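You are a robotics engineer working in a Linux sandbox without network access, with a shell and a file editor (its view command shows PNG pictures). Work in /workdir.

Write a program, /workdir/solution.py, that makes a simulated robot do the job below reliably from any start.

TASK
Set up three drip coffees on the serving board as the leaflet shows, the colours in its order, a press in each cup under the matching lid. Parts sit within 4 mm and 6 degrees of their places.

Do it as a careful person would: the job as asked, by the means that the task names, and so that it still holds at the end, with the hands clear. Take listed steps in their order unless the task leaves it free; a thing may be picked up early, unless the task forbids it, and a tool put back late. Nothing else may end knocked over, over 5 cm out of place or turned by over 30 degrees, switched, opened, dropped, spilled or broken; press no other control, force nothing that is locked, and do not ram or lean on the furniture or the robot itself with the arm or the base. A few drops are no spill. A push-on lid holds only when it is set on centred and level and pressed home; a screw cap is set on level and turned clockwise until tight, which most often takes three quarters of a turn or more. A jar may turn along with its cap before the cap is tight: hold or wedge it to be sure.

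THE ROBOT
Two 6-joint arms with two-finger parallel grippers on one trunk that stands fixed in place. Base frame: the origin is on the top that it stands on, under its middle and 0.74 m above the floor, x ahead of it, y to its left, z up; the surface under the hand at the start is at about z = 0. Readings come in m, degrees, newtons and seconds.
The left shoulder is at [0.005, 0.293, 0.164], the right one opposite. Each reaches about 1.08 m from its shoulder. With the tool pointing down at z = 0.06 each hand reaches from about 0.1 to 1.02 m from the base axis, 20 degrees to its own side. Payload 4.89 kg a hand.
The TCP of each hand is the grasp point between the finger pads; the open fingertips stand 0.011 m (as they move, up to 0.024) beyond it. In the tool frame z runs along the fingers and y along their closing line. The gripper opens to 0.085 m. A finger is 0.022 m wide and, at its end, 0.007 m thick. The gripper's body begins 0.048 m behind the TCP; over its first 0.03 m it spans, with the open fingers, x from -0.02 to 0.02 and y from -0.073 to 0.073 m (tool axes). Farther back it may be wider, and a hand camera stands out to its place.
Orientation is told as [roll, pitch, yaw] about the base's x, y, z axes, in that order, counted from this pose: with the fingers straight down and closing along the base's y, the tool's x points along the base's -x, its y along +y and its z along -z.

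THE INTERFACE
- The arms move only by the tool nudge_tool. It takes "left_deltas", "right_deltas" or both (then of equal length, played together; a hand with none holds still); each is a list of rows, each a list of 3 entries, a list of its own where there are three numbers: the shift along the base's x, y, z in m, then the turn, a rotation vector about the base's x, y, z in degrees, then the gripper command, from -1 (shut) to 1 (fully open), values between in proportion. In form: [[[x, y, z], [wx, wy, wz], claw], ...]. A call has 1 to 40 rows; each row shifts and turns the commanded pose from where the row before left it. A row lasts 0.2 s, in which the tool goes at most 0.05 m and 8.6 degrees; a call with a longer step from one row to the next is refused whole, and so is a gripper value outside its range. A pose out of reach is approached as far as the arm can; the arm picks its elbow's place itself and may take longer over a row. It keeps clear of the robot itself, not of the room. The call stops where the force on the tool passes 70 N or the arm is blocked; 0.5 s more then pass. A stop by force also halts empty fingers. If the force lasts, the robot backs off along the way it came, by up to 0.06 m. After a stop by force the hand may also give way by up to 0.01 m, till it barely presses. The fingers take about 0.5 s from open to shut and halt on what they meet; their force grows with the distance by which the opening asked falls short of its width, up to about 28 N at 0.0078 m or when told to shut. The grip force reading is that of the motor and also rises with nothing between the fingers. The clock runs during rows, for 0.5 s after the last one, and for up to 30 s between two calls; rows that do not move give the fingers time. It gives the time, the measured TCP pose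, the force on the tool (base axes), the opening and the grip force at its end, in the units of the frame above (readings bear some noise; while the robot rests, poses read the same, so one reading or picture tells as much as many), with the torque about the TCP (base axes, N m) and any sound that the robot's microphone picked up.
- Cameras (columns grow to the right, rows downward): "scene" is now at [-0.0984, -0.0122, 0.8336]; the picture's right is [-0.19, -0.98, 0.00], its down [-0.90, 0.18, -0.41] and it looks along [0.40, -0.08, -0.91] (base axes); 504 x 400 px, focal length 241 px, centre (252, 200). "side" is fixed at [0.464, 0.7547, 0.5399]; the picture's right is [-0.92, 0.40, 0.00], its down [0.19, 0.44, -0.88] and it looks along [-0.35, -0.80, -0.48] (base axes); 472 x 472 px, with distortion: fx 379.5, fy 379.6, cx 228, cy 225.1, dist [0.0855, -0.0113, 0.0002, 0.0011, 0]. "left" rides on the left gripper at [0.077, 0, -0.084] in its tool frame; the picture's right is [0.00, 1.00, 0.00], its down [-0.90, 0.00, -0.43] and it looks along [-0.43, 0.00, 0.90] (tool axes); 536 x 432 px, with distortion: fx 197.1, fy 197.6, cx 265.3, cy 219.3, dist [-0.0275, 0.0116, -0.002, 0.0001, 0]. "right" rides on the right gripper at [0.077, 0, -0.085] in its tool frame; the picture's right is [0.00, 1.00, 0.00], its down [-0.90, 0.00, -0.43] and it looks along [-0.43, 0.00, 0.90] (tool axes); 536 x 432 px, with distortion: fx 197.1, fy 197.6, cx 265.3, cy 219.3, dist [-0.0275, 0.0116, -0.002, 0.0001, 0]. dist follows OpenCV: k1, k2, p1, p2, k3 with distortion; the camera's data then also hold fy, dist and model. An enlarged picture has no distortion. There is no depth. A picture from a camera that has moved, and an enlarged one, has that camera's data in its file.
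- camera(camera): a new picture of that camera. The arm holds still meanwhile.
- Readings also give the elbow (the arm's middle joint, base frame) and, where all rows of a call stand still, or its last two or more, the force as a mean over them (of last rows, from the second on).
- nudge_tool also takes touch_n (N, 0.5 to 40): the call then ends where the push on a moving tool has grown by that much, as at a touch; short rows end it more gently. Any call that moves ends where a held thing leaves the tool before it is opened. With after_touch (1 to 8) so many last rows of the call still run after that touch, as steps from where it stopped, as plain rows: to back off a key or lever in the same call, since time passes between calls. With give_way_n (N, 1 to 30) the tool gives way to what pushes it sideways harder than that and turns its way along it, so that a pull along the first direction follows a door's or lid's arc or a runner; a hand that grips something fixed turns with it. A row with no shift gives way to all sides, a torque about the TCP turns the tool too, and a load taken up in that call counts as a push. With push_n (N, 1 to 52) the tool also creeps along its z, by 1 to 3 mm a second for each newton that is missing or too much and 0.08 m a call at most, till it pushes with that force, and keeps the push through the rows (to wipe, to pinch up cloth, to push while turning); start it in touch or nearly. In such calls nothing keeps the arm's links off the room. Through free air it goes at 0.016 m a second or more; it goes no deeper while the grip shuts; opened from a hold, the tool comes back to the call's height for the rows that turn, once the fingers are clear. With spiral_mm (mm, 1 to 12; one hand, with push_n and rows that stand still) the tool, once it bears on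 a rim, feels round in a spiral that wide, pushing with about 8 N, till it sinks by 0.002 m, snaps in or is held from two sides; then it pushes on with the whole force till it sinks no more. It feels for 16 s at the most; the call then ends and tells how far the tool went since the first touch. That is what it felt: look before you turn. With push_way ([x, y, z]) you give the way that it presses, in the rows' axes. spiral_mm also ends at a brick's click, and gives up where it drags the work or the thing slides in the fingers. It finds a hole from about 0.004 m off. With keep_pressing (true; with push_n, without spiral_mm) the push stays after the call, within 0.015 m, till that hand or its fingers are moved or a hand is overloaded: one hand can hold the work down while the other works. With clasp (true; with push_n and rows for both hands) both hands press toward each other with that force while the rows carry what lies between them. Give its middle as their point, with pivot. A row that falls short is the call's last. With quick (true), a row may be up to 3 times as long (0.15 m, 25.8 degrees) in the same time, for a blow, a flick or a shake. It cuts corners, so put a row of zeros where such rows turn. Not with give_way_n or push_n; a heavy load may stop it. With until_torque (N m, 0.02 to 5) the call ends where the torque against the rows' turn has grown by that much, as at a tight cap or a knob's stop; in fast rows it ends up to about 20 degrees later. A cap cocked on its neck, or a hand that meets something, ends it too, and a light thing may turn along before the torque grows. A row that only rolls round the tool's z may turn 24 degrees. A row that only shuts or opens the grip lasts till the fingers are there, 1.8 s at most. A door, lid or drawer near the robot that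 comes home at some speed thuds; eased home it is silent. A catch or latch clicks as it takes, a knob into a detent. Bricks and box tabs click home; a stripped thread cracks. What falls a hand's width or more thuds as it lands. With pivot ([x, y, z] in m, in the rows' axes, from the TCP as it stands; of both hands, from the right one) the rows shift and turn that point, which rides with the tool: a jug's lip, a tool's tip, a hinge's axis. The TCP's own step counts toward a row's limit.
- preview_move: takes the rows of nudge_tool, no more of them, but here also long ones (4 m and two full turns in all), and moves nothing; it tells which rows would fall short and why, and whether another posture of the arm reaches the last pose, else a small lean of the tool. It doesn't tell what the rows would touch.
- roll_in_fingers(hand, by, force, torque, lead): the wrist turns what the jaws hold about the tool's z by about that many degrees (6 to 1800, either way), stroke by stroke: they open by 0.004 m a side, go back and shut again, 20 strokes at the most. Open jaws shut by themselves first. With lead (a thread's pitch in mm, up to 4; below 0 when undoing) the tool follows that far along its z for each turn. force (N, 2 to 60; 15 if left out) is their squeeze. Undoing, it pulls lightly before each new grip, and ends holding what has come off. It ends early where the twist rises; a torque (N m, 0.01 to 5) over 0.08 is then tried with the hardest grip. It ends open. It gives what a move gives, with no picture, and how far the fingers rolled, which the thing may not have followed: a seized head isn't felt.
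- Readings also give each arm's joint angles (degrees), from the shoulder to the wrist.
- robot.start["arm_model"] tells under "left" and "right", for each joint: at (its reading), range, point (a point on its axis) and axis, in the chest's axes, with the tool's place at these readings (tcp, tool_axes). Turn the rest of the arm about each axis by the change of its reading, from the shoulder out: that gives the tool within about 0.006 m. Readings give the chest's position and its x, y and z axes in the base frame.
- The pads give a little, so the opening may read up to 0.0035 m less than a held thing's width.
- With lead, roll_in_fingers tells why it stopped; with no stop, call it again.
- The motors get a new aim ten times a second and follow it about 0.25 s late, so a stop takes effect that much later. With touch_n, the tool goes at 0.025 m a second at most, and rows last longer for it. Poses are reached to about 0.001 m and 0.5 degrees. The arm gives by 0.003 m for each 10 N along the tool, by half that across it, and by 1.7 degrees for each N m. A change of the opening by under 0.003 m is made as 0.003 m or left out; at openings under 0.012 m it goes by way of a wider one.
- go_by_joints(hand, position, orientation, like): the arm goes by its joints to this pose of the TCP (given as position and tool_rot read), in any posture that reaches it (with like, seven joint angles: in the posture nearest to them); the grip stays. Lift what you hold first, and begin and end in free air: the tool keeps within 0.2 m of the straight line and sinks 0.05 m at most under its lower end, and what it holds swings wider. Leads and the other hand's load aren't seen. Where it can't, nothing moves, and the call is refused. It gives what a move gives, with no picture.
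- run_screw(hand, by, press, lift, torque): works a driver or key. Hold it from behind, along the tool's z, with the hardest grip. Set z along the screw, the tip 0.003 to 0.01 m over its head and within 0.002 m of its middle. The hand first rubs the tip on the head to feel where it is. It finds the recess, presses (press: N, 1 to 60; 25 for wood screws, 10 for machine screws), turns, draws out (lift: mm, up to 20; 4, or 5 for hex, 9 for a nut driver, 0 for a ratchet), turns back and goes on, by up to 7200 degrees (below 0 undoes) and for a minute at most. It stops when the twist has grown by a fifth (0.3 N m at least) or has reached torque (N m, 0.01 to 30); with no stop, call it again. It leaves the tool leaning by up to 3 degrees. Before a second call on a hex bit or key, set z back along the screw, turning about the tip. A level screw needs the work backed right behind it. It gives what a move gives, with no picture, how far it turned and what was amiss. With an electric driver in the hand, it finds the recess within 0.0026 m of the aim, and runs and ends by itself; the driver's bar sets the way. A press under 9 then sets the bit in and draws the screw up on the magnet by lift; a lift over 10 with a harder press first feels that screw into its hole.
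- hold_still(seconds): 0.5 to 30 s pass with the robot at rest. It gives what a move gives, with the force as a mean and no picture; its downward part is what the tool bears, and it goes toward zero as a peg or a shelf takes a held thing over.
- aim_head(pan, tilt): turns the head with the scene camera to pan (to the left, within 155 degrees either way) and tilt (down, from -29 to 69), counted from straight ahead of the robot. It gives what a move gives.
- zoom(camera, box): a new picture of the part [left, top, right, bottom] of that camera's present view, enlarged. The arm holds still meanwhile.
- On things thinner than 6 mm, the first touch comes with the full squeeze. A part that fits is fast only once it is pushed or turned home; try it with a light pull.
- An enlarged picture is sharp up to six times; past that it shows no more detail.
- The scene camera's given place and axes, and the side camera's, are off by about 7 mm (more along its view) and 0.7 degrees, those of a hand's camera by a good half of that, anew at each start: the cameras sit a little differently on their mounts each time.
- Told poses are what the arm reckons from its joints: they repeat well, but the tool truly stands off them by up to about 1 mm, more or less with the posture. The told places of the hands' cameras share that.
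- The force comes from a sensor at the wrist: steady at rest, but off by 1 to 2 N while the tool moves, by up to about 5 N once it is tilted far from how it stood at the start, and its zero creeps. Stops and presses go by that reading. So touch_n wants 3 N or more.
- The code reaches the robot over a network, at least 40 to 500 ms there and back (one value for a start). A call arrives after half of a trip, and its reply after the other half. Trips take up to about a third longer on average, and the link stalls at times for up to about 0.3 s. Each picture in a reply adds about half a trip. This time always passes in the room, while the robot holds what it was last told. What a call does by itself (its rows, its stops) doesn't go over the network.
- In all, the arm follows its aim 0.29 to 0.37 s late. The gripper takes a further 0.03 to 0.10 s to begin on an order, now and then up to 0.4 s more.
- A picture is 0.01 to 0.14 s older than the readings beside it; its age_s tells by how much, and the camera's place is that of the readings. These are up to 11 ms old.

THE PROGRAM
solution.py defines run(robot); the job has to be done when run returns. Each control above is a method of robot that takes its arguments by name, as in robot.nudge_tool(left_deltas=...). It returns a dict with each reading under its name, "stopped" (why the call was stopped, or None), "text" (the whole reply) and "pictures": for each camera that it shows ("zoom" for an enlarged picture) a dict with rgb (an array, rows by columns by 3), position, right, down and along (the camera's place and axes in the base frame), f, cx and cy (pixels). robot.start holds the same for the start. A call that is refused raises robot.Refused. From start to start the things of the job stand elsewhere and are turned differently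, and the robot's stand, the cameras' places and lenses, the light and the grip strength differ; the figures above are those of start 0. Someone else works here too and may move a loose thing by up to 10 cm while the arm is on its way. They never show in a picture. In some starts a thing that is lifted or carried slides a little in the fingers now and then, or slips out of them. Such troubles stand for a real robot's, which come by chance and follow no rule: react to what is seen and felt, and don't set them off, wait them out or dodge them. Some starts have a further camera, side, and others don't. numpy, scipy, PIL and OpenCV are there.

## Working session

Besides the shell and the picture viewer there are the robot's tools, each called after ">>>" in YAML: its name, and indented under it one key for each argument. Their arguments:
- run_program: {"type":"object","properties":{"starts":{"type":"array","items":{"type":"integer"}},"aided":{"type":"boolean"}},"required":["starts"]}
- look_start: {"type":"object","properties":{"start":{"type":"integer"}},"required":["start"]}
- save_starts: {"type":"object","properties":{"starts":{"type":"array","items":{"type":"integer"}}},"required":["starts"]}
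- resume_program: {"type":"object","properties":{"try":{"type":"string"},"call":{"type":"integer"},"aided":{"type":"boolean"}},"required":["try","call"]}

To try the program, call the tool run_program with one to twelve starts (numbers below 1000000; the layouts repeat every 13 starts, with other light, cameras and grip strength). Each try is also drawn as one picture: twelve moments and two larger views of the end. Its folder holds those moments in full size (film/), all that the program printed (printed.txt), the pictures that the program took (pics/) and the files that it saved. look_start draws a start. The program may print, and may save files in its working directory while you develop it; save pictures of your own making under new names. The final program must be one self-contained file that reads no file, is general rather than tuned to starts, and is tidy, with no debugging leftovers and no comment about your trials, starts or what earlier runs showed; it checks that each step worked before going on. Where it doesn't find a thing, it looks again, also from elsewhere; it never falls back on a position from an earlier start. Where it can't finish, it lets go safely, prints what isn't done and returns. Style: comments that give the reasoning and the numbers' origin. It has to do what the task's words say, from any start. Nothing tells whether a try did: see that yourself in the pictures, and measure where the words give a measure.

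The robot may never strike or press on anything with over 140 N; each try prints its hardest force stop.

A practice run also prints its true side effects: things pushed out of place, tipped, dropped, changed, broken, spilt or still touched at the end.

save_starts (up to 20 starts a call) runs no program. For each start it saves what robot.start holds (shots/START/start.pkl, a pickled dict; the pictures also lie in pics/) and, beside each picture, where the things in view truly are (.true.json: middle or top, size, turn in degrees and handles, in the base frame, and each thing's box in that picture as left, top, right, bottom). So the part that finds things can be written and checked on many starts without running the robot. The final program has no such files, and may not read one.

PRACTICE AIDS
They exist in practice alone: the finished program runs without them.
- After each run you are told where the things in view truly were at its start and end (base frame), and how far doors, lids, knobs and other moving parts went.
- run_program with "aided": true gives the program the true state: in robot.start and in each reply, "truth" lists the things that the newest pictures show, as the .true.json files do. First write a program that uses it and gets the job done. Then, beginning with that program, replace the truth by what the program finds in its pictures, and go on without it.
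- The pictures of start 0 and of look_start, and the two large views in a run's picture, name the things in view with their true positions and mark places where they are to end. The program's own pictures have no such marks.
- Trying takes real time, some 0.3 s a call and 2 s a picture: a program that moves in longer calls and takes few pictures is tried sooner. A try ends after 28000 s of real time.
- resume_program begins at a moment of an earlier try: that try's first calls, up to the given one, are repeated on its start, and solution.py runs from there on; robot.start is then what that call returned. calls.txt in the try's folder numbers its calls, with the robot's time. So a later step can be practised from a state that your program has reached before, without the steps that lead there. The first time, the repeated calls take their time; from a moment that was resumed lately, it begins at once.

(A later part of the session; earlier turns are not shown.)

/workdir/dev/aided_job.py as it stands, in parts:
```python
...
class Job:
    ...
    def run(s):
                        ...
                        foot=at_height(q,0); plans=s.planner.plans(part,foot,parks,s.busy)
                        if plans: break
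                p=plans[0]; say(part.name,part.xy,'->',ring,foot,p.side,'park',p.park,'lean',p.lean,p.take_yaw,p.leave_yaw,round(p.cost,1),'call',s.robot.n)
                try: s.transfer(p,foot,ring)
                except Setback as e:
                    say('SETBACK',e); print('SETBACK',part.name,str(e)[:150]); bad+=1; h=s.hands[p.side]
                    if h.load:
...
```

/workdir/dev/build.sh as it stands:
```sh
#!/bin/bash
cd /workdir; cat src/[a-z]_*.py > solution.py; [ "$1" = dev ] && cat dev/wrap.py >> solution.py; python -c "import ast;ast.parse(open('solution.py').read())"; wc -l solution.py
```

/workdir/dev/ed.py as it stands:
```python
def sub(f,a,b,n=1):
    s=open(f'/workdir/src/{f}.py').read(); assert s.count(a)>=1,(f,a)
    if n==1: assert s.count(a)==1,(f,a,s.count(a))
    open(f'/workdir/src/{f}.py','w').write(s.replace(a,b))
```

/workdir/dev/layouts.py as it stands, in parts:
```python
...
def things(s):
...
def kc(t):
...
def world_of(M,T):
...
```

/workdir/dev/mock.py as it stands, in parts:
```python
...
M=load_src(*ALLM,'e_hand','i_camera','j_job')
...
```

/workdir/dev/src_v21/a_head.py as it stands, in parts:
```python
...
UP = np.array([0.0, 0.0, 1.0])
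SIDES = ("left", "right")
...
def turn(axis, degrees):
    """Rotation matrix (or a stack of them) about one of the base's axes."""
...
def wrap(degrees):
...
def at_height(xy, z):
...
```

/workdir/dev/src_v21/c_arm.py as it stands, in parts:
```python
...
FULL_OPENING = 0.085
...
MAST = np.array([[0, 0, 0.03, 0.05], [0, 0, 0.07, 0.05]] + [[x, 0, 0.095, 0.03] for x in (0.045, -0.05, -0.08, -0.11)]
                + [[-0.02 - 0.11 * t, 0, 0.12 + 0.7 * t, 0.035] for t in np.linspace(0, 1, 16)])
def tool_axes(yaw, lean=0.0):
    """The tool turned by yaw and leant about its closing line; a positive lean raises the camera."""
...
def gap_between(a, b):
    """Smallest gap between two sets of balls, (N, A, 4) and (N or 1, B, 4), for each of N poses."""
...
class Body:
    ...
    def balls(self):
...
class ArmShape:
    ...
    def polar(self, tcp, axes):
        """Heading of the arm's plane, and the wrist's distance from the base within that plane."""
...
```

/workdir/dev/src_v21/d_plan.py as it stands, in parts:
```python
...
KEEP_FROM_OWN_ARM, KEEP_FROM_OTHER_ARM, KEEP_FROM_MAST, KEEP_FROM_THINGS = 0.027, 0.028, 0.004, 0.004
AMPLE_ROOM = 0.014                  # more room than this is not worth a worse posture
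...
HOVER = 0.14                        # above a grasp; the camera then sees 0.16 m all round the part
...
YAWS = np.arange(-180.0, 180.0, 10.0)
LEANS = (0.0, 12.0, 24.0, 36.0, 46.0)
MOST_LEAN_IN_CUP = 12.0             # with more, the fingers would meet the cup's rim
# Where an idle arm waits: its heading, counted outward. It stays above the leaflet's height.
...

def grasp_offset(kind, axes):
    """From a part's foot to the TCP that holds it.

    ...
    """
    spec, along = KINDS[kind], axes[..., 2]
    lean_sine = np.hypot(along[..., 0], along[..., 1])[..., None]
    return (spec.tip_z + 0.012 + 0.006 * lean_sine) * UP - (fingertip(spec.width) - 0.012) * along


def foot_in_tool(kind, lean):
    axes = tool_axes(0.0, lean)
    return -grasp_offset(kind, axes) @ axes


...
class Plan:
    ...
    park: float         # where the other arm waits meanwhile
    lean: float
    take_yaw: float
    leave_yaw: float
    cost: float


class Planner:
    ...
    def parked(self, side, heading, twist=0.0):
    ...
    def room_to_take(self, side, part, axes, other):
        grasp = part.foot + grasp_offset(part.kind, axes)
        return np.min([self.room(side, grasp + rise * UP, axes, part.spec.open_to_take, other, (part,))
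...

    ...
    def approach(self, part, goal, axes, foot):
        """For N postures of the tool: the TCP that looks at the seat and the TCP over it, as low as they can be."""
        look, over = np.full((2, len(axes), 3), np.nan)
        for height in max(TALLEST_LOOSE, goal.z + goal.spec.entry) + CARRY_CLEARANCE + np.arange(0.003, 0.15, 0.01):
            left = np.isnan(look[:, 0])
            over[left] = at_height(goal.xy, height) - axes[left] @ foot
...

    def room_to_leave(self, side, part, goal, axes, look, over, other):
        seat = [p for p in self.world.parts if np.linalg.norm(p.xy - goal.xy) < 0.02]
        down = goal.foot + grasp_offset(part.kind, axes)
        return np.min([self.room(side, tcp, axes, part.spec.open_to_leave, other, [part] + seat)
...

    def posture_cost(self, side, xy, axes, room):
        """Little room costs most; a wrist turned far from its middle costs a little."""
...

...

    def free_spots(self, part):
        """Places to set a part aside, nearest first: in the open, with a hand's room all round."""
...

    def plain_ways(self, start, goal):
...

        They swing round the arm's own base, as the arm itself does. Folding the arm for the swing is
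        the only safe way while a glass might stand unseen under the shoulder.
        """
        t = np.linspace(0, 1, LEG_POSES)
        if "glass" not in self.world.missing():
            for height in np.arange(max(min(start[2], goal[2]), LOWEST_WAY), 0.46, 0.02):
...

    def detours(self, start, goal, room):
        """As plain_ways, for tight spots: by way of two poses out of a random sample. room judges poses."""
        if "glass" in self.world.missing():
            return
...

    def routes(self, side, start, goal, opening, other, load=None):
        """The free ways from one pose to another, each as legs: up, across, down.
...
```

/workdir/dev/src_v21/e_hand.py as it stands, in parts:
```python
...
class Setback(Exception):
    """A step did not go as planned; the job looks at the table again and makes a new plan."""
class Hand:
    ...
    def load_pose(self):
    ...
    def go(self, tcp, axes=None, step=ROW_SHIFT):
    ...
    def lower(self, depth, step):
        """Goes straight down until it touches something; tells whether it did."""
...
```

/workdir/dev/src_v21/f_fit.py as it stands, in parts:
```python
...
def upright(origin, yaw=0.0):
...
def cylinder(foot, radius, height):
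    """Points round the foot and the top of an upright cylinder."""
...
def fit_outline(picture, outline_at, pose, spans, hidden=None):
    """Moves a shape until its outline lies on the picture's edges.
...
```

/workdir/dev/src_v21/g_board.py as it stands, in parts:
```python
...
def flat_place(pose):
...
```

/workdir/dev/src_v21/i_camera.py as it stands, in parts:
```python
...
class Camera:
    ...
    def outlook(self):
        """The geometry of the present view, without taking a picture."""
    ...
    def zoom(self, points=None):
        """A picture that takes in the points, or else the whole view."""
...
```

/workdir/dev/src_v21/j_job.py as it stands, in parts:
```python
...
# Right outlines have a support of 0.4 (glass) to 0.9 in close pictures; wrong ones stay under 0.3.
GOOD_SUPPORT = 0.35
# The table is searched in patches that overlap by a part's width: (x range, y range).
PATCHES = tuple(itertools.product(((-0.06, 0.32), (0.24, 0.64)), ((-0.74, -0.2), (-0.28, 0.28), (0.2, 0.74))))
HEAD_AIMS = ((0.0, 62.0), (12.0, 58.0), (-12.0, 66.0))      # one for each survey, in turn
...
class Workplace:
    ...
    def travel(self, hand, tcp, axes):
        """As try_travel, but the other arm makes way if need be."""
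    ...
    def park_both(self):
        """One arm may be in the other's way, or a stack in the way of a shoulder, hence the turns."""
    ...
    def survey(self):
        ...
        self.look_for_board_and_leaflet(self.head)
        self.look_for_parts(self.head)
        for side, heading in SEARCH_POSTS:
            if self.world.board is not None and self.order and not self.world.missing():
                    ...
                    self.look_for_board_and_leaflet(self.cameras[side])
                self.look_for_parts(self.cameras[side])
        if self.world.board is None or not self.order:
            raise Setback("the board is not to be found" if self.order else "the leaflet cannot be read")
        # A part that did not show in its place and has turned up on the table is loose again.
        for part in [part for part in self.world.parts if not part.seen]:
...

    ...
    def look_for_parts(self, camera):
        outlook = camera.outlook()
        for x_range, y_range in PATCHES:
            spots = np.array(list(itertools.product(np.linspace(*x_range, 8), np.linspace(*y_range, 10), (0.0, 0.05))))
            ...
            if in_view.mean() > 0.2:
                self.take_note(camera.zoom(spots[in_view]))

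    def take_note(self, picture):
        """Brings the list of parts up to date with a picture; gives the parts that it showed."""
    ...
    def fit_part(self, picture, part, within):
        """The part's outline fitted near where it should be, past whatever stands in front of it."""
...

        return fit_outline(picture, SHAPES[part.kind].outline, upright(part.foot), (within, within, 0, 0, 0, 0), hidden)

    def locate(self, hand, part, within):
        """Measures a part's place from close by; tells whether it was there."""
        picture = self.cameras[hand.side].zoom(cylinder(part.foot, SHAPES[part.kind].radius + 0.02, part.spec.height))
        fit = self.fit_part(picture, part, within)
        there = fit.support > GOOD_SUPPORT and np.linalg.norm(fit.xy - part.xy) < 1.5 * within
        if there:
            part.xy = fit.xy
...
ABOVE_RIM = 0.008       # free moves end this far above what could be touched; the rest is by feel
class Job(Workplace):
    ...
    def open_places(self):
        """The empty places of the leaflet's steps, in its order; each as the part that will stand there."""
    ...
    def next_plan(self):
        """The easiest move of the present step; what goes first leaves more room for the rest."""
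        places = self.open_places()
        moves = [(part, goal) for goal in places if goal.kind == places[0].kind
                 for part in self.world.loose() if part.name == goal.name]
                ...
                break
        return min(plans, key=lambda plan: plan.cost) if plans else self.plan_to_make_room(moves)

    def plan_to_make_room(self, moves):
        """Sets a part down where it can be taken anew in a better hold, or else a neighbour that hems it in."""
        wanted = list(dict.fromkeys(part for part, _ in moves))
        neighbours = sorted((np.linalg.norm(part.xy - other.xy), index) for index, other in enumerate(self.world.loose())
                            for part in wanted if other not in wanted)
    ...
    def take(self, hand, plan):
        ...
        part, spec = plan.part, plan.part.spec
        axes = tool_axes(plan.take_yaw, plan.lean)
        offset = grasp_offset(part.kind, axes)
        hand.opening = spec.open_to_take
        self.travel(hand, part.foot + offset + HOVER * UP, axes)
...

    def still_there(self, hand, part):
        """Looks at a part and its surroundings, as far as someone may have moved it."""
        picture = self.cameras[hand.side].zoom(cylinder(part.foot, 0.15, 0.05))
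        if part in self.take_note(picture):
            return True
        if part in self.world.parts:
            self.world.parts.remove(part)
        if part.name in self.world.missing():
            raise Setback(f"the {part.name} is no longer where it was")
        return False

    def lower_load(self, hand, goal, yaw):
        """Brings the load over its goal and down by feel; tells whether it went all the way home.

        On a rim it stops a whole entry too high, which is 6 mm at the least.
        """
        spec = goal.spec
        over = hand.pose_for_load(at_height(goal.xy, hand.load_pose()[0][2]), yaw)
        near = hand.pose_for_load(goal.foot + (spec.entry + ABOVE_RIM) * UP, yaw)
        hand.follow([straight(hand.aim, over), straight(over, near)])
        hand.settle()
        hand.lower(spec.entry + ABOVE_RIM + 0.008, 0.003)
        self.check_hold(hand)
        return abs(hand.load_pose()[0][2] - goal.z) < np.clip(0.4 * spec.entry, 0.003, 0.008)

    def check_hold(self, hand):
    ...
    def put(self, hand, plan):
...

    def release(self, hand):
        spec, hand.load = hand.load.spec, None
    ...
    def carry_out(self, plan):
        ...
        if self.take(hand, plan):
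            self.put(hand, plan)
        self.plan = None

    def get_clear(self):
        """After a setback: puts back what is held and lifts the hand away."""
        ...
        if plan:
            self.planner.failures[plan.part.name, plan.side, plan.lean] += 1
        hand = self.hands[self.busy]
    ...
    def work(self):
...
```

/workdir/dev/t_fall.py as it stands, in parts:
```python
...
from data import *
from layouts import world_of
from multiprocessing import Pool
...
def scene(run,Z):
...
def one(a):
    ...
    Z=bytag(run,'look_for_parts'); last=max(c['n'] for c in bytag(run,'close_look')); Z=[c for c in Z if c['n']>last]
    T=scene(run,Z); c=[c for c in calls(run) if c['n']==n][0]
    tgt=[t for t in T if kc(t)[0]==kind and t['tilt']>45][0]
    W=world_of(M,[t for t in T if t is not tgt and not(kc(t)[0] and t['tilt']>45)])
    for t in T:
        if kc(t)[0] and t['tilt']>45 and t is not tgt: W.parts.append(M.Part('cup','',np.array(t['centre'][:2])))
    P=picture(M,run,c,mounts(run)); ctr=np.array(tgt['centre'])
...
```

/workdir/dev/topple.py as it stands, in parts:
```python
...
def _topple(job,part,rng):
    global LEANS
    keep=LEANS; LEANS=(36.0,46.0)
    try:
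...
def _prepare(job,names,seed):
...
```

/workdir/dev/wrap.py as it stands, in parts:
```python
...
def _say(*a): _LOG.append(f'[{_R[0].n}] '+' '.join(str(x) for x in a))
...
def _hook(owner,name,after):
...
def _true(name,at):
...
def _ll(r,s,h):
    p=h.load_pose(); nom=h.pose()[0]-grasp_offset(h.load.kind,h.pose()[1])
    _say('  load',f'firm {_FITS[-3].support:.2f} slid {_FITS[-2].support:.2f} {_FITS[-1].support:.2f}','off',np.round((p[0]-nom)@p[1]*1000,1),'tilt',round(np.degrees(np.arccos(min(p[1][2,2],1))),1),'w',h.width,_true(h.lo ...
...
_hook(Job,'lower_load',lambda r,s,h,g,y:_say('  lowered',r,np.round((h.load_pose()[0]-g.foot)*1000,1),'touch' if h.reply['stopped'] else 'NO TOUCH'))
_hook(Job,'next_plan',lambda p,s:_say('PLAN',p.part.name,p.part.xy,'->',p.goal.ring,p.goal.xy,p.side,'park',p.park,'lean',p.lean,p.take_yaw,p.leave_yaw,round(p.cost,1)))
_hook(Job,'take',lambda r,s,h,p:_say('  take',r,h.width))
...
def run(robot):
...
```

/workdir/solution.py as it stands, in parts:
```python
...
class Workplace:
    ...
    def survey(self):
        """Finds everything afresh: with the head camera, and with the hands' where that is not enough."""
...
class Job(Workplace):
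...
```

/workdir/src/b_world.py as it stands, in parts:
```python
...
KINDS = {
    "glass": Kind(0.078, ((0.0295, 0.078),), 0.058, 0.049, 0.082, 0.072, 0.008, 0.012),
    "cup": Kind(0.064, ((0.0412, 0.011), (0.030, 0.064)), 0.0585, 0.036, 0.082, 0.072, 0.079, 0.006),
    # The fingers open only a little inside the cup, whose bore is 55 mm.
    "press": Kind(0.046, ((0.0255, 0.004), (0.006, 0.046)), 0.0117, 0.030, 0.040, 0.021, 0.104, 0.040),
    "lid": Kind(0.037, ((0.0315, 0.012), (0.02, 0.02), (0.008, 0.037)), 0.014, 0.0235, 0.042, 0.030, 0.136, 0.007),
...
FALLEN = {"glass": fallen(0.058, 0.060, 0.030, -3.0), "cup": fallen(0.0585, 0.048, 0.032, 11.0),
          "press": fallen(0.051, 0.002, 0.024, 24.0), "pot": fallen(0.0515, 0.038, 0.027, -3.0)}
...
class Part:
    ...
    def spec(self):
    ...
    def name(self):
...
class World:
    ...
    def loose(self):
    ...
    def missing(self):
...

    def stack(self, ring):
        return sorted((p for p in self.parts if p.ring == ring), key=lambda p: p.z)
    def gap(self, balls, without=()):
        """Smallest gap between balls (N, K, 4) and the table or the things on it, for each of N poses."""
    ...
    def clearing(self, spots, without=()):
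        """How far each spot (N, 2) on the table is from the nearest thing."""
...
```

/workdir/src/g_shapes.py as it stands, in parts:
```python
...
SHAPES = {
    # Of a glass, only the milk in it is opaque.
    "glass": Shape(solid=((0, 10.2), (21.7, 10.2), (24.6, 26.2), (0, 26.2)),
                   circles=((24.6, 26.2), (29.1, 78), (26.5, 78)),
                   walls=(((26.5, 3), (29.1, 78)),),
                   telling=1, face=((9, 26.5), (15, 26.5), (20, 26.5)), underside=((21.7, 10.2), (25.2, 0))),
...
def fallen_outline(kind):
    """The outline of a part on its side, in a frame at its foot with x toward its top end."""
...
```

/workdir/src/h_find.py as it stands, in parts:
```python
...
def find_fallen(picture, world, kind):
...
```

View /workdir/view/m.png

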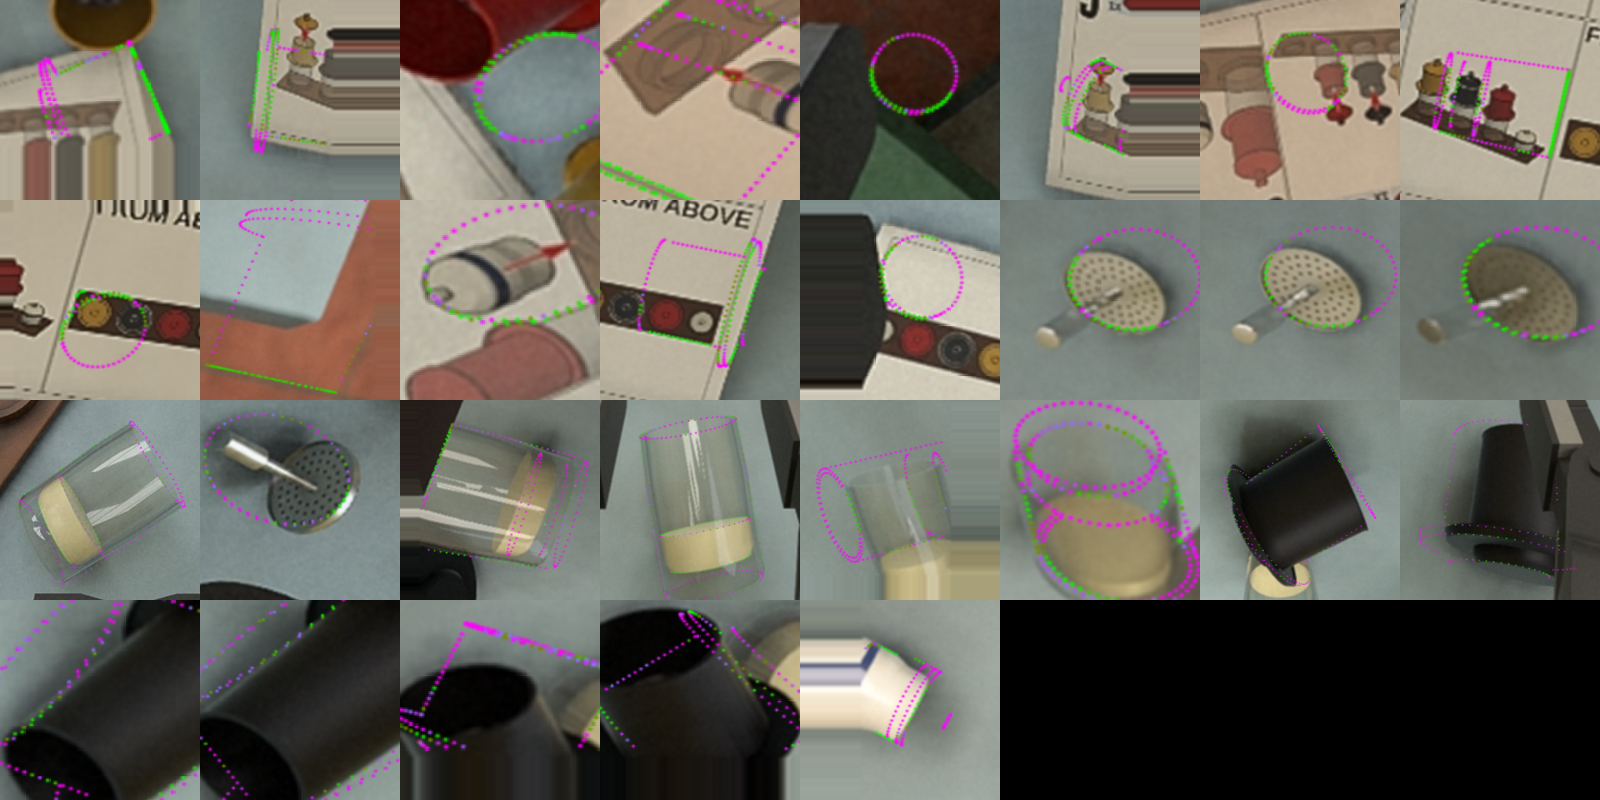

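```bash
cd /workdir && python - <<'E'
import sys; sys.path.insert(0,'dev')
from ed import sub
s=open('dev/t_fall.py').read()
s=s.replace("    for t in T:\n        if kc(t)[0] and t['tilt']>45 and t is not tgt","    W.leaflet=world_of(M,things(int(run.split('start')[1]))).leaflet\n    for t in T:\n        if kc(t)[0] and t['tilt']>45 and t is not tgt").replace("import world_of","import world_of,things")
s=s.replace("    T=scene(run,Z);","    T=scene(run,Z); assert len([t for t in T if kc(t)[0]])>=12,len(T);")
open('dev/t_fall.py','w').write(s)

# planner
sub('d_plan','''LEANS = (0.0, 12.0, 24.0, 36.0, 46.0)
''','''# The tool's lean for taking and for leaving a part, the best first. A quarter turn stands a fallen one up.
LEANS = ((0.0, 0.0), (12.0, 12.0), (24.0, 24.0), (36.0, 36.0), (46.0, 46.0))
LEANS_TO_STAND_UP = ((-32.0, 58.0), (-42.0, 48.0), (-20.0, 70.0), (52.0, -38.0), (62.0, -28.0))
''')
sub('d_plan','def grasp_offset(kind, axes):','def grasp_offset(spec, axes):')
sub('d_plan','''    spec, along = KINDS[kind], axes[..., 2]
''','''    along = axes[..., 2]
''')
sub('d_plan','''def foot_in_tool(kind, lean):
    axes = tool_axes(0.0, lean)
    return -grasp_offset(kind, axes) @ axes
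''','''def foot_in_tool(spec, lean):
    axes = tool_axes(0.0, lean)
    return -grasp_offset(spec, axes) @ axes


def yaws_to_take(part, lean):
    """A standing part is round. A fallen one is taken across its axis, with the wrist toward its top end."""
    return YAWS if part.lying is None else np.array([part.lying + (180.0 if lean < 0 else 0.0)])


def tcp_to_leave(part, goal, axes):
    """Where the TCP is when the part stands at its goal."""
    rise = 0.0 if part.lying is None else max(part.spec.hold - part.spec.axis_z, 0.0)
    return goal.foot + rise * UP + grasp_offset(part.spec, axes)
''')
sub('d_plan','''    lean: float
    take_yaw: float
    leave_yaw: float
''','''    take_yaw: float
    take_lean: float
    leave_yaw: float
    leave_lean: float
''')
sub('d_plan','part.foot + grasp_offset(part.kind, axes)','part.foot + grasp_offset(part.spec, axes)')
sub('d_plan','''as low as they can be."""
''','''as low as they can be."""
        if part.lying is not None:
            return 2 * [tcp_to_leave(part, goal, axes) + HOVER * UP]
''')
sub('d_plan','down = goal.foot + grasp_offset(part.kind, axes)','down = tcp_to_leave(part, goal, axes)')
s=open('src/d_plan.py').read(); a=s.index('    def posture_cost'); b=s.index('    def free_spots')
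s=s[:a]+'''    def posture_cost(self, side, xy, yaws, axes, room):
        """Little room costs most; a wrist turned far from its middle costs a little."""
        heading, _ = self.shapes[side].polar(np.broadcast_to(at_height(xy, 0), (len(axes), 3)), axes)
        cost = np.maximum(AMPLE_ROOM - room, 0) / AMPLE_ROOM * 3 + np.abs(wrap(yaws - heading)) / 300
        return np.where(room < 0, np.inf, cost)

    def waiting_places(self, side, headings):
        """Those of the headings at which an idle arm is clear of things, each with the arm's balls."""
        for heading in headings:
            body = self.shapes[side].body(*self.parked(side, heading), FULL_OPENING)
            if self.world.gap(body.bulk)[0] >= KEEP_FROM_THINGS:
                yield heading, body.balls()

    def best_plan(self, part, goal, parks, busy):
        """The best way to bring a part to its goal, or None.

        parks lists the headings at which each arm can wait, the handiest first; busy is the arm at work.
        """
        best = None
        in_cup = part.kind == "press" and goal.ring is not None
        for rank, (lean, leave_lean) in enumerate(LEANS if part.lying is None else LEANS_TO_STAND_UP):
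            if (in_cup and lean > MOST_LEAN_IN_CUP) or (best and best.cost < rank + 0.8):
                break
            yaws, foot = yaws_to_take(part, lean), foot_in_tool(part.spec, lean)
            taking, leaving = tool_axes(yaws, lean), tool_axes(YAWS, leave_lean)
            look, over = self.approach(part, goal, leaving, foot)
            for side, idle in (SIDES, SIDES[::-1]):
                for park, other in self.waiting_places(idle, parks[idle]):
                    take = self.posture_cost(side, part.xy, yaws, taking, self.room_to_take(side, part, taking, other))
                    if np.isinf(take.min()):
                        continue
                    room = self.room_to_leave(side, part, goal, leaving, look, over, other)
                    leave = self.posture_cost(side, goal.xy, YAWS, leaving, room)
                    both = take[:, None] + leave[None] + np.abs(wrap(yaws[:, None] - YAWS[None])) / 400
                    i, j = np.unravel_index(both.argmin(), both.shape)
                    cost = (both[i, j] + rank + 0.3 * (park != parks[idle][0]) + 0.5 * (side != busy)
                            + 2 * self.failures[part.name, side, lean])
                    if cost >= (best.cost if best else np.inf):
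                        continue
                    ends = (part.foot - taking[i] @ foot, taking[i]), (look[j], leaving[j])
                    if next(self.routes(side, *ends, part.spec.width, other, (part, foot)), None):
                        best = Plan(part, goal, side, park, yaws[i], lean, YAWS[j], leave_lean, cost)
                        if both[i, j] < 1.0:
                            break
        return best

'''+s[b:]
open('src/d_plan.py','w').write(s)
sub('d_plan','''while a glass might stand unseen under the shoulder.''','''while something tall might be under the shoulder unseen.''')
sub('d_plan','''if "glass" not in self.world.missing():''','''if not self.world.tall_part_missing():''')
sub('d_plan','''if "glass" in self.world.missing():''','''if self.world.tall_part_missing():''')
sub('b_world','''    def stack(self, ring):''','''    def tall_part_missing(self):
        """A cup counts too: on its side it is as tall as a glass."""
        return any(name.endswith(("glass", "cup")) for name in self.missing())

    def stack(self, ring):''')

# workplace
sub('j_job','''        self.look_for_parts(self.head)
        for side''','''        pictures = self.look_for_parts(self.head)
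        for side''')
sub('j_job','''                self.look_for_parts(self.cameras[side])
''','''                pictures += self.look_for_parts(self.cameras[side])
''')
sub('j_job','''        # A part that did not show in its place and has turned up''','''        for name in self.world.missing().elements():
            self.look_for_fallen(name, pictures)
        # A part that did not show in its place and has turned up''')
sub('j_job','''        outlook = camera.outlook()
''','''        outlook, pictures = camera.outlook(), []
''')
sub('j_job','''                self.take_note(camera.zoom(spots[in_view]))
''','''                pictures.append(camera.zoom(spots[in_view]))
                self.take_note(pictures[-1])
        return pictures

    def look_for_fallen(self, name, pictures):
        """Searches the pictures for a part that may lie on its side; gives the part, or None."""
        colour, _, kind = name.rpartition(" ")
        fits = filter(None, (find_fallen(picture, self.world, kind) for picture in pictures if kind in FALLEN))
        best = max(fits, key=lambda fit: fit.support, default=None)
        if best is None or best.support < FALLEN_SUPPORT:
            return None
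        self.world.parts.append(Part(kind, colour, best.xy, lying=flat_place(best.pose)[2]))
        return self.world.parts[-1]
''')
sub('j_job','''GOOD_SUPPORT = 0.35
''','''GOOD_SUPPORT = 0.35
FALLEN_SUPPORT = 0.3      # a glass on its side has little more than its milk to show
''')
sub('j_job','''        return fit_outline(picture, SHAPES[part.kind].outline, upright(part.foot), (within, within, 0, 0, 0, 0), hidden)
''','''        if part.lying is not None:
            spans = within, within, 0, 0, 0, 0.15
            return fit_outline(picture, fallen_outline(part.kind), upright(part.foot, part.lying), spans, hidden)
        return fit_outline(picture, SHAPES[part.kind].outline, upright(part.foot), (within, within, 0, 0, 0, 0), hidden)
''')
sub('j_job','''zoom(cylinder(part.foot, SHAPES[part.kind].radius + 0.02, part.spec.height))
        fit = self.fit_part(picture, part, within)
        there = fit.support > GOOD_SUPPORT and np.linalg.norm(fit.xy - part.xy) < 1.5 * within
''','''zoom(cylinder(part.foot, part.spec.blocks[0][0] + 0.02, part.spec.height))
        fit = self.fit_part(picture, part, within)
        least = GOOD_SUPPORT if part.lying is None else FALLEN_SUPPORT
        there = fit.support > least and np.linalg.norm(fit.xy - part.xy) < 1.5 * within
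''')

# job
sub('j_job','''        places = self.open_places()
        moves = [''','''        fallen_parts = [part for part in self.world.parts if part.lying is not None]
        if fallen_parts:
            return self.plan_to_make_room(fallen_parts)
        places = self.open_places()
        moves = [''')
sub('j_job','''        return min(plans, key=lambda plan: plan.cost) if plans else self.plan_to_make_room(moves)

    def plan_to_make_room(self, moves):''','''        if plans:
            return min(plans, key=lambda plan: plan.cost)
        return self.plan_to_make_room(list(dict.fromkeys(part for part, _ in moves)))

    def plan_to_make_room(self, wanted):''')
sub('j_job','''        wanted = list(dict.fromkeys(part for part, _ in moves))
        neighbours''','''        neighbours''')
sub('j_job','''        axes = tool_axes(plan.take_yaw, plan.lean)
        offset = grasp_offset(part.kind, axes)
''','''        axes = tool_axes(plan.take_yaw, plan.take_lean)
        offset = grasp_offset(spec, axes)
''')
sub('j_job','''        if part in self.take_note(picture):
            return True
        if part in self.world.parts:
            self.world.parts.remove(part)
''','''        if part.lying is None and part in self.take_note(picture):
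            return True
        if part in self.world.parts:
            self.world.parts.remove(part)
        found = None if part.lying is None else self.look_for_fallen(part.name, [picture])
        # The closing fingers turn a fallen part by the last few degrees.
        if found and abs(wrap(found.lying - part.lying)) < 5 and np.linalg.norm(found.xy - part.xy) < 0.035:
            part.xy, self.world.parts[-1] = found.xy, part
            return True
''')
sub('j_job','''        hand.lower(spec.entry + ABOVE_RIM + 0.008, 0.003)
        self.check_hold(hand)
        return abs(hand.load_pose()[0][2] - goal.z) < np.clip(0.4 * spec.entry, 0.003, 0.008)
''','''        for _ in range(2):      # a mere graze of the rim also ends a descent
            hand.lower(hand.load_pose()[0][2] - goal.z + 0.008, 0.003)
            self.check_hold(hand)
            too_high, limit = hand.load_pose()[0][2] - goal.z, np.clip(0.4 * spec.entry, 0.003, 0.008)
            if too_high < limit:
                break
        return abs(too_high) < limit
''')
sub('j_job','''    def release(self, hand):''','''    def stand_up(self, hand, plan):
        """Sets a fallen part down after a quarter turn. It then leans only by its droop, and settles on its foot."""
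        part, axes = plan.part, tool_axes(plan.leave_yaw, plan.leave_lean)
        down = tcp_to_leave(part, plan.goal, axes)
        self.travel(hand, down + HOVER * UP, axes)
        self.check_hold(hand)
        hand.go(down + 2 * ABOVE_RIM * UP)
        hand.lower(2 * ABOVE_RIM + 0.004, 0.003)
        part.xy, part.lying, part.doubt = plan.goal.xy, None, 0.02
        self.release(hand)

    def release(self, hand):''')
sub('j_job','''            self.put(hand, plan)
''','''            (self.put if plan.part.lying is None else self.stand_up)(hand, plan)
''')
sub('j_job','plan.side, plan.lean]','plan.side, plan.take_lean]')
E
sed -i 's/grasp_offset(h.load.kind/grasp_offset(h.load.spec/; s/p.lean,p.take_yaw/p.take_lean,p.take_yaw/' dev/wrap.py
sed -i 's/LEANS=(36.0,46.0)/LEANS=((36.0,36.0),(46.0,46.0))/' dev/topple.py
cat >> dev/wrap.py <<'E'
_hook(Workplace,'look_for_fallen',lambda r,s,n,p:_say('  fallen',n,len(p),r and (r.xy,round(r.lying)),r and _true(n,at_height(r.xy,0.03))))
_hook(Job,'stand_up',lambda r,s,h,p:_say('  stood',p.part.name))
E
cat dev/mock.py
```

```text
"""Runs the job's planning on a kinematic stand-in for the robot, with the true places for vision."""
import sys,time,copy; sys.path.insert(0,'/workdir/dev')
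from data import *
from layouts import things,world_of
from multiprocessing import Pool
from scipy.spatial.transform import Rotation as R
np.set_printoptions(precision=3,suppress=True,linewidth=200)
M=load_src(*ALLM,'e_hand','i_camera','j_job')
class Robot:
    Refused=RuntimeError
    def __init__(s,st): s.start=st; s.r={k:v for k,v in st.items() if k!='pictures'}; s.r.update(stopped=None,text=''); s.rows=0; s.held=None
    def preview_move(s,**k): return dict(text='')
    def nudge_tool(s,touch_n=None,**k):
        (name,rows),=k.items(); h=name[:-7]; r=s.r=dict(s.r)
        for sh,sw,g in rows:
            r[h+'_position']=np.array(r[h+'_position'])+sh
            r[h+'_tool_rot']=(R.from_rotvec(sw,degrees=True)*R.from_euler('xyz',r[h+'_tool_rot'],degrees=True)).as_euler('xyz',degrees=True)
            o=(g+1)/2*0.085; p=s.job.plan
            r[h+'_grip_width']=max(o,p.part.spec.width) if p and p.side==h else o
        s.rows+=len(rows); return r
class Job(M.Job):
    def survey(s): s.park_both()
    def still_there(s,h,p): return True
    def locate(s,h,p,w): return True
    def locate_seat(s,h,g): return g.xy
    def locate_load(s,h): return True
    def inspect(s): s.park_both()
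    def lower_load(s,hand,goal,yaw):
        over=hand.pose_for_load(M.at_height(goal.xy,hand.load_pose()[0][2]),yaw); hand.go(*over); hand.go(*hand.pose_for_load(goal.foot,yaw)); return True
    def next_plan(s):
        p=M.Job.next_plan(s); s.log.append(p); return p
def random_world(seed):
    rng=np.random.default_rng(seed); w=world_of(M,things(seed%13)); parts=w.parts; w.parts=[]
    w.board=w.board+rng.normal(size=3)*[0.01,0.02,3]
    for p in parts:
        for _ in range(1000):
            xy=p.xy+rng.uniform(-1,1,2)*0.07
            if w.clearing([xy])[0]>p.spec.blocks[0][0]+0.03 and min(np.linalg.norm(xy-b) for b in ((0.06,0.42),(0.06,-0.42)))>0.125 and np.linalg.norm(xy)>0.11 and 0<xy[0]<0.53: break
        p.xy=xy; w.parts.append(p)
    return w
def one(seed):
    st=pickle.load(open(f'/workdir/shots/{seed%13}/start.pkl','rb')); rb=Robot(st); j=rb.job=Job(rb); j.log=[]; j.park_both()
    w=world_of(M,things(seed)) if seed<13 else random_world(seed)
    j.world.parts,j.world.board,j.world.leaflet=w.parts,w.board,w.leaflet; j.order=['gold','black','red']; out=[]; t0=time.time()
    for k in range(6):
        try: j.get_clear(); j.work(); break
        except M.Setback as e: out.append(f'{e} ({j.plan.part.name if j.plan else ""}{" held" if j.hands[j.busy].load else ""})')
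    return f'{seed} {"ok" if not j.open_places() else "FAIL"} moves {j.moves} rows {rb.rows} t {time.time()-t0:.0f} leans {[int(p.lean) for p in j.log]} {out}',j if __name__!='__main__' else None
if __name__=='__main__':
    with Pool(2) as p:
        for r,_ in p.imap(one,eval(sys.argv[1])): print(r,flush=True)
```

```bash
cd /workdir && python - <<'E'
import sys; sys.path.insert(0,'dev')
from ed import sub
s=open('src/j_job.py').read()
a=s.index('    def look_for_fallen'); b=s.index('    def take_note')
s=s[:a]+'''    def look_for_fallen(self, name, pictures):
        """Searches the pictures for a part that may lie on its side; gives the part, or None."""
        colour, _, kind = name.rpartition(" ")
        fits = filter(None, (find_fallen(picture, self.world, kind) for picture in pictures if kind in FALLEN))
        best = max(fits, key=lambda fit: fit.support, default=None)
        if best and best.support > FALLEN_SUPPORT:
            return Part(kind, colour, best.xy, lying=flat_place(best.pose)[2])
        return None

'''+s[b:]
a=s.index('    def still_there'); b=s.index('    def lower_load')
s=s[:a]+'''    def still_there(self, hand, part):
        """Looks at a part and its surroundings, as far as someone may have moved it."""
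        picture = self.cameras[hand.side].zoom(cylinder(part.foot, 0.15, 0.05))
        if part in self.take_note(picture) and part.lying is None:
            return True
        if part in self.world.parts:
            self.world.parts.remove(part)
        if part.name not in self.world.missing():
            return False
        found = None if part.lying is None else self.look_for_fallen(part.name, [picture])
        if found is None:
            raise Setback(f"the {part.name} is no longer where it was")
        # The closing fingers turn a fallen part by the last few degrees.
        as_planned = abs(wrap(found.lying - part.lying)) < 5 and np.linalg.norm(found.xy - part.xy) < 0.035
        part.xy, part.lying = found.xy, found.lying
        self.world.parts.append(part)
        return as_planned

'''+s[b:]
open('src/j_job.py','w').write(s)
sub('j_job','''            self.look_for_fallen(name, pictures)
''','''            self.world.parts += filter(None, [self.look_for_fallen(name, pictures)])
''')
s=open('dev/mock.py').read()
s=s.replace("p.lean","p.take_lean")
s=s.replace("    for k in range(6):\n","""    if seed>=1000:
        rng=np.random.default_rng(seed); kind=list(M.FALLEN)[seed%4]; j.order=['gold','black','red']
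        for g in j.open_places():
            if g.kind==kind: break
            p=[p for p in j.world.loose() if p.name==g.name][0]; p.xy,p.z,p.ring=g.xy,g.z,g.ring
        p=rng.choice([p for p in j.world.loose() if p.kind==kind])
        for _ in range(1000):
            xy=p.xy+rng.uniform(-1,1,2)*0.15; az=rng.uniform(-180,180); mid=xy+(M.KINDS[kind].height/2-M.FALLEN[kind].hold)*M.turn('z',az)[:2,0]
            if j.world.clearing([mid],[p])[0]>0.04 and min(np.linalg.norm(mid-b) for b in ((0.06,0.42),(0.06,-0.42)))>0.115 and np.linalg.norm(mid)>0.09 and -0.03<mid[0] and abs(mid[1])<0.68: break
        p.xy,p.lying=xy,az; clear=j.world.clearing([mid],[p])[0]
        try:
            while p.lying is not None and len(j.log)<6: j.carry_out(j.next_plan())
        except M.Setback as e: out.append(str(e))
        return f'{seed} {"ok" if p.lying is None else "FAIL"} {kind} {xy} az {az:.0f} clear {clear:.3f} t {time.time()-t0:.0f} {[(q.part.name,q.side[0],int(q.take_lean)) for q in j.log]} {out}',None
    for k in range(6):
""")
open('dev/mock.py','w').write(s)
E
export OMP_NUM_THREADS=1 OPENBLAS_NUM_THREADS=1; timeout 570 python dev/mock.py "range(1000,1060)" > /tmp/m.txt; grep -c " ok" /tmp/m.txt; grep FAIL /tmp/m.txt; grep " ok" /tmp/m.txt | grep -o "'[lr]', -\?[0-9]*)\]" | cut -c5- | sort | uniq -c;  grep " ok" /tmp/m.txt | grep "), ("
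```

```text
44
1000 FAIL glass [0.099 0.143] az -107 clear 0.079 t 1 [] ['neither hand can get at the glass']
1004 FAIL glass [0.387 0.505] az -135 clear 0.159 t 1 [] ['neither hand can get at the glass']
1007 FAIL pot [ 0.361 -0.026] az 142 clear 0.043 t 1 [] ['neither hand can get at the pot']
1014 FAIL press [ 0.261 -0.457] az 124 clear 0.054 t 5 [('pot', 'r', 0), ('gold lid', 'r', 12), ('press', 'r', 0)] ['neither hand can get at the press']
1018 FAIL press [ 0.251 -0.081] az 113 clear 0.056 t 10 [] ['neither hand can get at the press']
1020 FAIL glass [0.138 0.211] az 75 clear 0.060 t 29 [('glass', 'l', 0)] ['there is no free way for the left hand']
1024 FAIL glass [0.305 0.533] az -97 clear 0.193 t 1 [] ['neither hand can get at the glass']
1026 FAIL press [ 0.176 -0.351] az -167 clear 0.094 t 11 [('press', 'l', 24)] ['there is no free way for the left hand']
1028 FAIL glass [0.132 0.29 ] az -82 clear 0.057 t 29 [('glass', 'l', -32)] ['there is no free way for the left hand']
1030 FAIL press [-0.018 -0.107] az 27 clear 0.128 t 1 [] ['neither hand can get at the press']
1042 FAIL press [ 0.203 -0.272] az 89 clear 0.047 t 30 [('press', 'r', -32)] ['there is no free way for the right hand']
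1050 FAIL press [ 0.348 -0.367] az -149 clear 0.089 t 8 [('black lid', 'r', 0)] ['neither hand can get at the press']
1051 FAIL pot [0.154 0.042] az -110 clear 0.045 t 1 [] ['neither hand can get at the pot']
1052 FAIL glass [0.292 0.494] az 156 clear 0.086 t 2 [('glass', 'l', 0)] ['neither hand can get at the glass']
1054 FAIL press [ 0.197 -0.47 ] az 125 clear 0.146 t 1 [] ['neither hand can get at the press']
1058 FAIL press [ 0.212 -0.283] az -55 clear 0.083 t 5 [('press', 'l', 0), ('red lid', 'l', 12)] ['neither hand can get at the press']
      6  -20)]
     35  -32)]
      3  52)]
1029 ok cup [0.341 0.253] az -114 clear 0.051 t 3 [('gold cup', 'l', 0), ('black cup', 'l', -20)] []
1036 ok glass [0.442 0.511] az 65 clear 0.055 t 6 [('black cup', 'l', 0), ('glass', 'l', -32)] []
1044 ok glass [0.471 0.205] az 153 clear 0.051 t 3 [('gold cup', 'l', 0), ('glass', 'l', -32)] []
1045 ok cup [0.367 0.217] az 21 clear 0.046 t 4 [('gold cup', 'l', 0), ('red cup', 'l', -32)] []
```

```bash
cd /workdir && python - <<'E'
import sys; sys.path.insert(0,'dev')
from ed import sub
sub('d_plan','''# The tool's lean for taking and for leaving a part, the best first. A quarter turn stands a fallen one up.
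''','''# The tool's lean for taking and for leaving a part, the best first.
''')
sub('d_plan','''LEANS_TO_STAND_UP = ((-32.0, 58.0), (-42.0, 48.0), (-20.0, 70.0), (52.0, -38.0), (62.0, -28.0))
''','''# A quarter turn stands a fallen part up. 70 degrees will do: from there each kind settles on its foot.
LEANS_TO_STAND_UP = ((-32.0, 58.0), (-16.0, 62.0), (52.0, -38.0), (-1.0, 69.0), (34.0, -40.0))
''')
E
export OMP_NUM_THREADS=1 OPENBLAS_NUM_THREADS=1; timeout 570 python dev/mock.py "[1000,1004,1007,1014,1018,1020,1024,1026,1028,1030,1042,1050,1051,1052,1054,1058]"
```

```text
1000 ok glass [0.099 0.143] az -107 clear 0.079 t 1 [('glass', 'l', -1)] []
1004 ok glass [0.387 0.505] az -135 clear 0.159 t 1 [('glass', 'l', -16)] []
1007 FAIL pot [ 0.361 -0.026] az 142 clear 0.043 t 1 [] ['neither hand can get at the pot']
1014 FAIL press [ 0.261 -0.457] az 124 clear 0.054 t 5 [('pot', 'r', 0), ('gold lid', 'r', 12), ('press', 'r', 0)] ['neither hand can get at the press']
1018 ok press [ 0.251 -0.081] az 113 clear 0.056 t 1 [('press', 'l', -16)] []
1020 FAIL glass [0.138 0.211] az 75 clear 0.060 t 38 [('glass', 'l', 0)] ['there is no free way for the left hand']
1024 ok glass [0.305 0.533] az -97 clear 0.193 t 1 [('glass', 'l', -1)] []
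1026 FAIL press [ 0.176 -0.351] az -167 clear 0.094 t 11 [('press', 'l', 24)] ['there is no free way for the left hand']
1028 FAIL glass [0.132 0.29 ] az -82 clear 0.057 t 28 [('glass', 'l', -32)] ['there is no free way for the left hand']
1030 FAIL press [-0.018 -0.107] az 27 clear 0.128 t 1 [] ['neither hand can get at the press']
1042 FAIL press [ 0.203 -0.272] az 89 clear 0.047 t 28 [('press', 'r', -32)] ['there is no free way for the right hand']
1050 FAIL press [ 0.348 -0.367] az -149 clear 0.089 t 10 [('black lid', 'r', 0)] ['neither hand can get at the press']
1051 FAIL pot [0.154 0.042] az -110 clear 0.045 t 1 [] ['neither hand can get at the pot']
1052 FAIL glass [0.292 0.494] az 156 clear 0.086 t 2 [('glass', 'l', 0)] ['neither hand can get at the glass']
1054 FAIL press [ 0.197 -0.47 ] az 125 clear 0.146 t 1 [] ['neither hand can get at the press']
1058 FAIL press [ 0.212 -0.283] az -55 clear 0.083 t 5 [('press', 'l', 0), ('red lid', 'l', 12)] ['neither hand can get at the press']
```

```bash
cd /workdir && python - <<'E'
import sys; sys.path.insert(0,'dev')
from ed import sub
sub('d_plan','''    """Where the TCP is when the part stands at its goal."""
    rise = 0.0 if part.lying is None else max(part.spec.hold - part.spec.axis_z, 0.0)
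''','''    """Where the TCP is when the part stands at its goal. Leant far over, the gripper needs 45 mm under it."""
    rise = 0.0 if part.lying is None else max(part.spec.hold, 0.045) - part.spec.axis_z
''')
s=open('dev/mock.py').read()
s=s.replace("""        try:
            while p.lying is not None and len(j.log)<6: j.carry_out(j.next_plan())
        except M.Setback as e: out.append(str(e))
""","""        for k in range(3):
          try:
            j.get_clear(); j.park_both()
            while p.lying is not None and len(j.log)<8: j.carry_out(j.next_plan())
          except M.Setback as e:
            out.append(str(e))
            if 'neither' in str(e): break
        if p.lying is not None:
          for side in M.SIDES:
            for lean,ll in M.LEANS_TO_STAND_UP:
              ax=M.tool_axes(M.yaws_to_take(p,lean),lean); g=[]
              for rise in (0,0.14):
                b=j.planner.shapes[side].body(p.foot+M.grasp_offset(p.spec,ax)+rise*M.UP,ax,0.082)
                g.append([b.reached[0]-.5,M.gap_between(b.hand,b.root)[0]-.027,M.gap_between(b.balls(),M.MAST[None])[0]-.004,j.world.gap(b.grip,[p])[0]-.004,j.world.gap(b.bulk)[0]-.004])
              g=np.min(g,0); out.append(side[0]+str(int(lean))+':'+''.join(c+(str(int(-v*1000)) if c!='R' else '') for c,v in zip('ROMGB',g) if v<0))
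""")
open('dev/mock.py','w').write(s)
E
export OMP_NUM_THREADS=1 OPENBLAS_NUM_THREADS=1; timeout 570 python dev/mock.py "[1007,1014,1020,1026,1028,1030,1042,1050,1051,1052,1054,1058]" | tr -d "'"
```

```text
1007 FAIL pot [ 0.361 -0.026] az 142 clear 0.043 t 1 [] [neither hand can get at the pot, l-32:G40B37, l-16:G27B3, l52:RG44B39, l-1:G27, l34:RG42B40, r-32:G40B37, r-16:G27B3, r52:G44B45, r-1:G27, r34:G42B40]
1014 FAIL press [ 0.261 -0.457] az 124 clear 0.054 t 5 [(pot, r, 0), (gold lid, r, 12), (press, r, 0)] [neither hand can get at the press, l-32:B18, l-16:, l52:RM10B75, l-1:R, l34:RM0B27, r-32:RO121, r-16:RO74M52, r52:RO122B242, r-1:RO30M35, r34:RO109]
1020 FAIL glass [0.138 0.211] az 75 clear 0.060 t 64 [(glass, l, 0), (glass, r, 0)] [there is no free way for the left hand, neither hand can get at the glass, l-32:RO111B1, l-16:RO43, l52:RO106M82B33, l-1:RO15, l34:RO111M30B4, r-32:R, r-16:R, r52:M11, r-1:R, r34:]
1026 FAIL press [ 0.176 -0.351] az -167 clear 0.094 t 66 [(press, l, 24), (press, r, 36), (press, r, 46)] [there is no free way for the left hand, there is no free way for the right hand, there is no free way for the right hand, l-32:M32, l-16:M12, l52:M51, l-1:, l34:M35, r-32:RO86B238, r-16:RO108M6B109, r52:RO115B351, r-1:RO115M99B68, r34:RO87B255]
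1028 ok glass [0.132 0.29 ] az -82 clear 0.057 t 30 [(glass, l, -32), (glass, r, -32)] [there is no free way for the left hand]
1030 FAIL press [-0.018 -0.107] az 27 clear 0.128 t 1 [] [neither hand can get at the press, l-32:M26, l-16:M17, l52:M38B14, l-1:M60, l34:M27, r-32:M26, r-16:M11, r52:M38B14, r-1:M0, r34:M27]
1042 ok press [ 0.203 -0.272] az 89 clear 0.047 t 61 [(press, r, -32), (press, r, -16), (press, l, -16)] [there is no free way for the right hand, there is no free way for the right hand]
1050 ok press [ 0.348 -0.367] az -149 clear 0.089 t 1 [(press, r, -1)] []
1051 FAIL pot [0.154 0.042] az -110 clear 0.045 t 1 [] [neither hand can get at the pot, l-32:M8G1, l-16:G1, l52:M20G2, l-1:G1, l34:M10G1, r-32:M8G1, r-16:G1, r52:RM20G2, r-1:G1, r34:RM10G1]
1052 FAIL glass [0.292 0.494] az 156 clear 0.086 t 2 [(glass, l, 0)] [neither hand can get at the glass, l-32:RO52, l-16:RO28M9, l52:RO80, l-1:RO2, l34:RO59, r-32:RM43, r-16:RM16, r52:RM68, r-1:R, r34:RM46]
1054 FAIL press [ 0.197 -0.47 ] az 125 clear 0.146 t 1 [] [neither hand can get at the press, l-32:M28, l-16:M23, l52:M42B16, l-1:RM21, l34:M29, r-32:RO88M59B238, r-16:RO102M42B132, r52:RO113B349, r-1:RO76M34B78, r34:RO89M38B256]
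1058 FAIL press [ 0.212 -0.283] az -55 clear 0.083 t 4 [(press, l, 0), (red lid, l, 12)] [neither hand can get at the press, l-32:R, l-16:R, l52:RB20, l-1:, l34:, r-32:RO50B1, r-16:RO21, r52:O65B16, r-1:RO26, r34:RO52B1]
```

```bash
cd /workdir && cat > dev/standup.py <<'E'
def _run(robot):
    job=Job(robot); seed=int(abs(robot.start['left_position'][0])*1e4)
    for kind in ('glass','cup','press','pot'):
        try:
            if not _prepare(job,(kind,),seed): continue
        except Setback: continue
        for k in range(3):
            try:
                job.get_clear(); job.survey(); n=0
                while any(p.lying is not None for p in job.world.parts) and n<6: n+=1; job.carry_out(job.next_plan())
                print(kind,'tries',k,'moves',n,'missing',dict(job.world.missing())); break
            except Setback as e: print(kind,e)
    job.get_clear(); job.park_both(); job.head.zoom()
E
dev/build.sh dev && cat dev/topple.py dev/standup.py >> solution.py
```

```text
1865 solution.py
```

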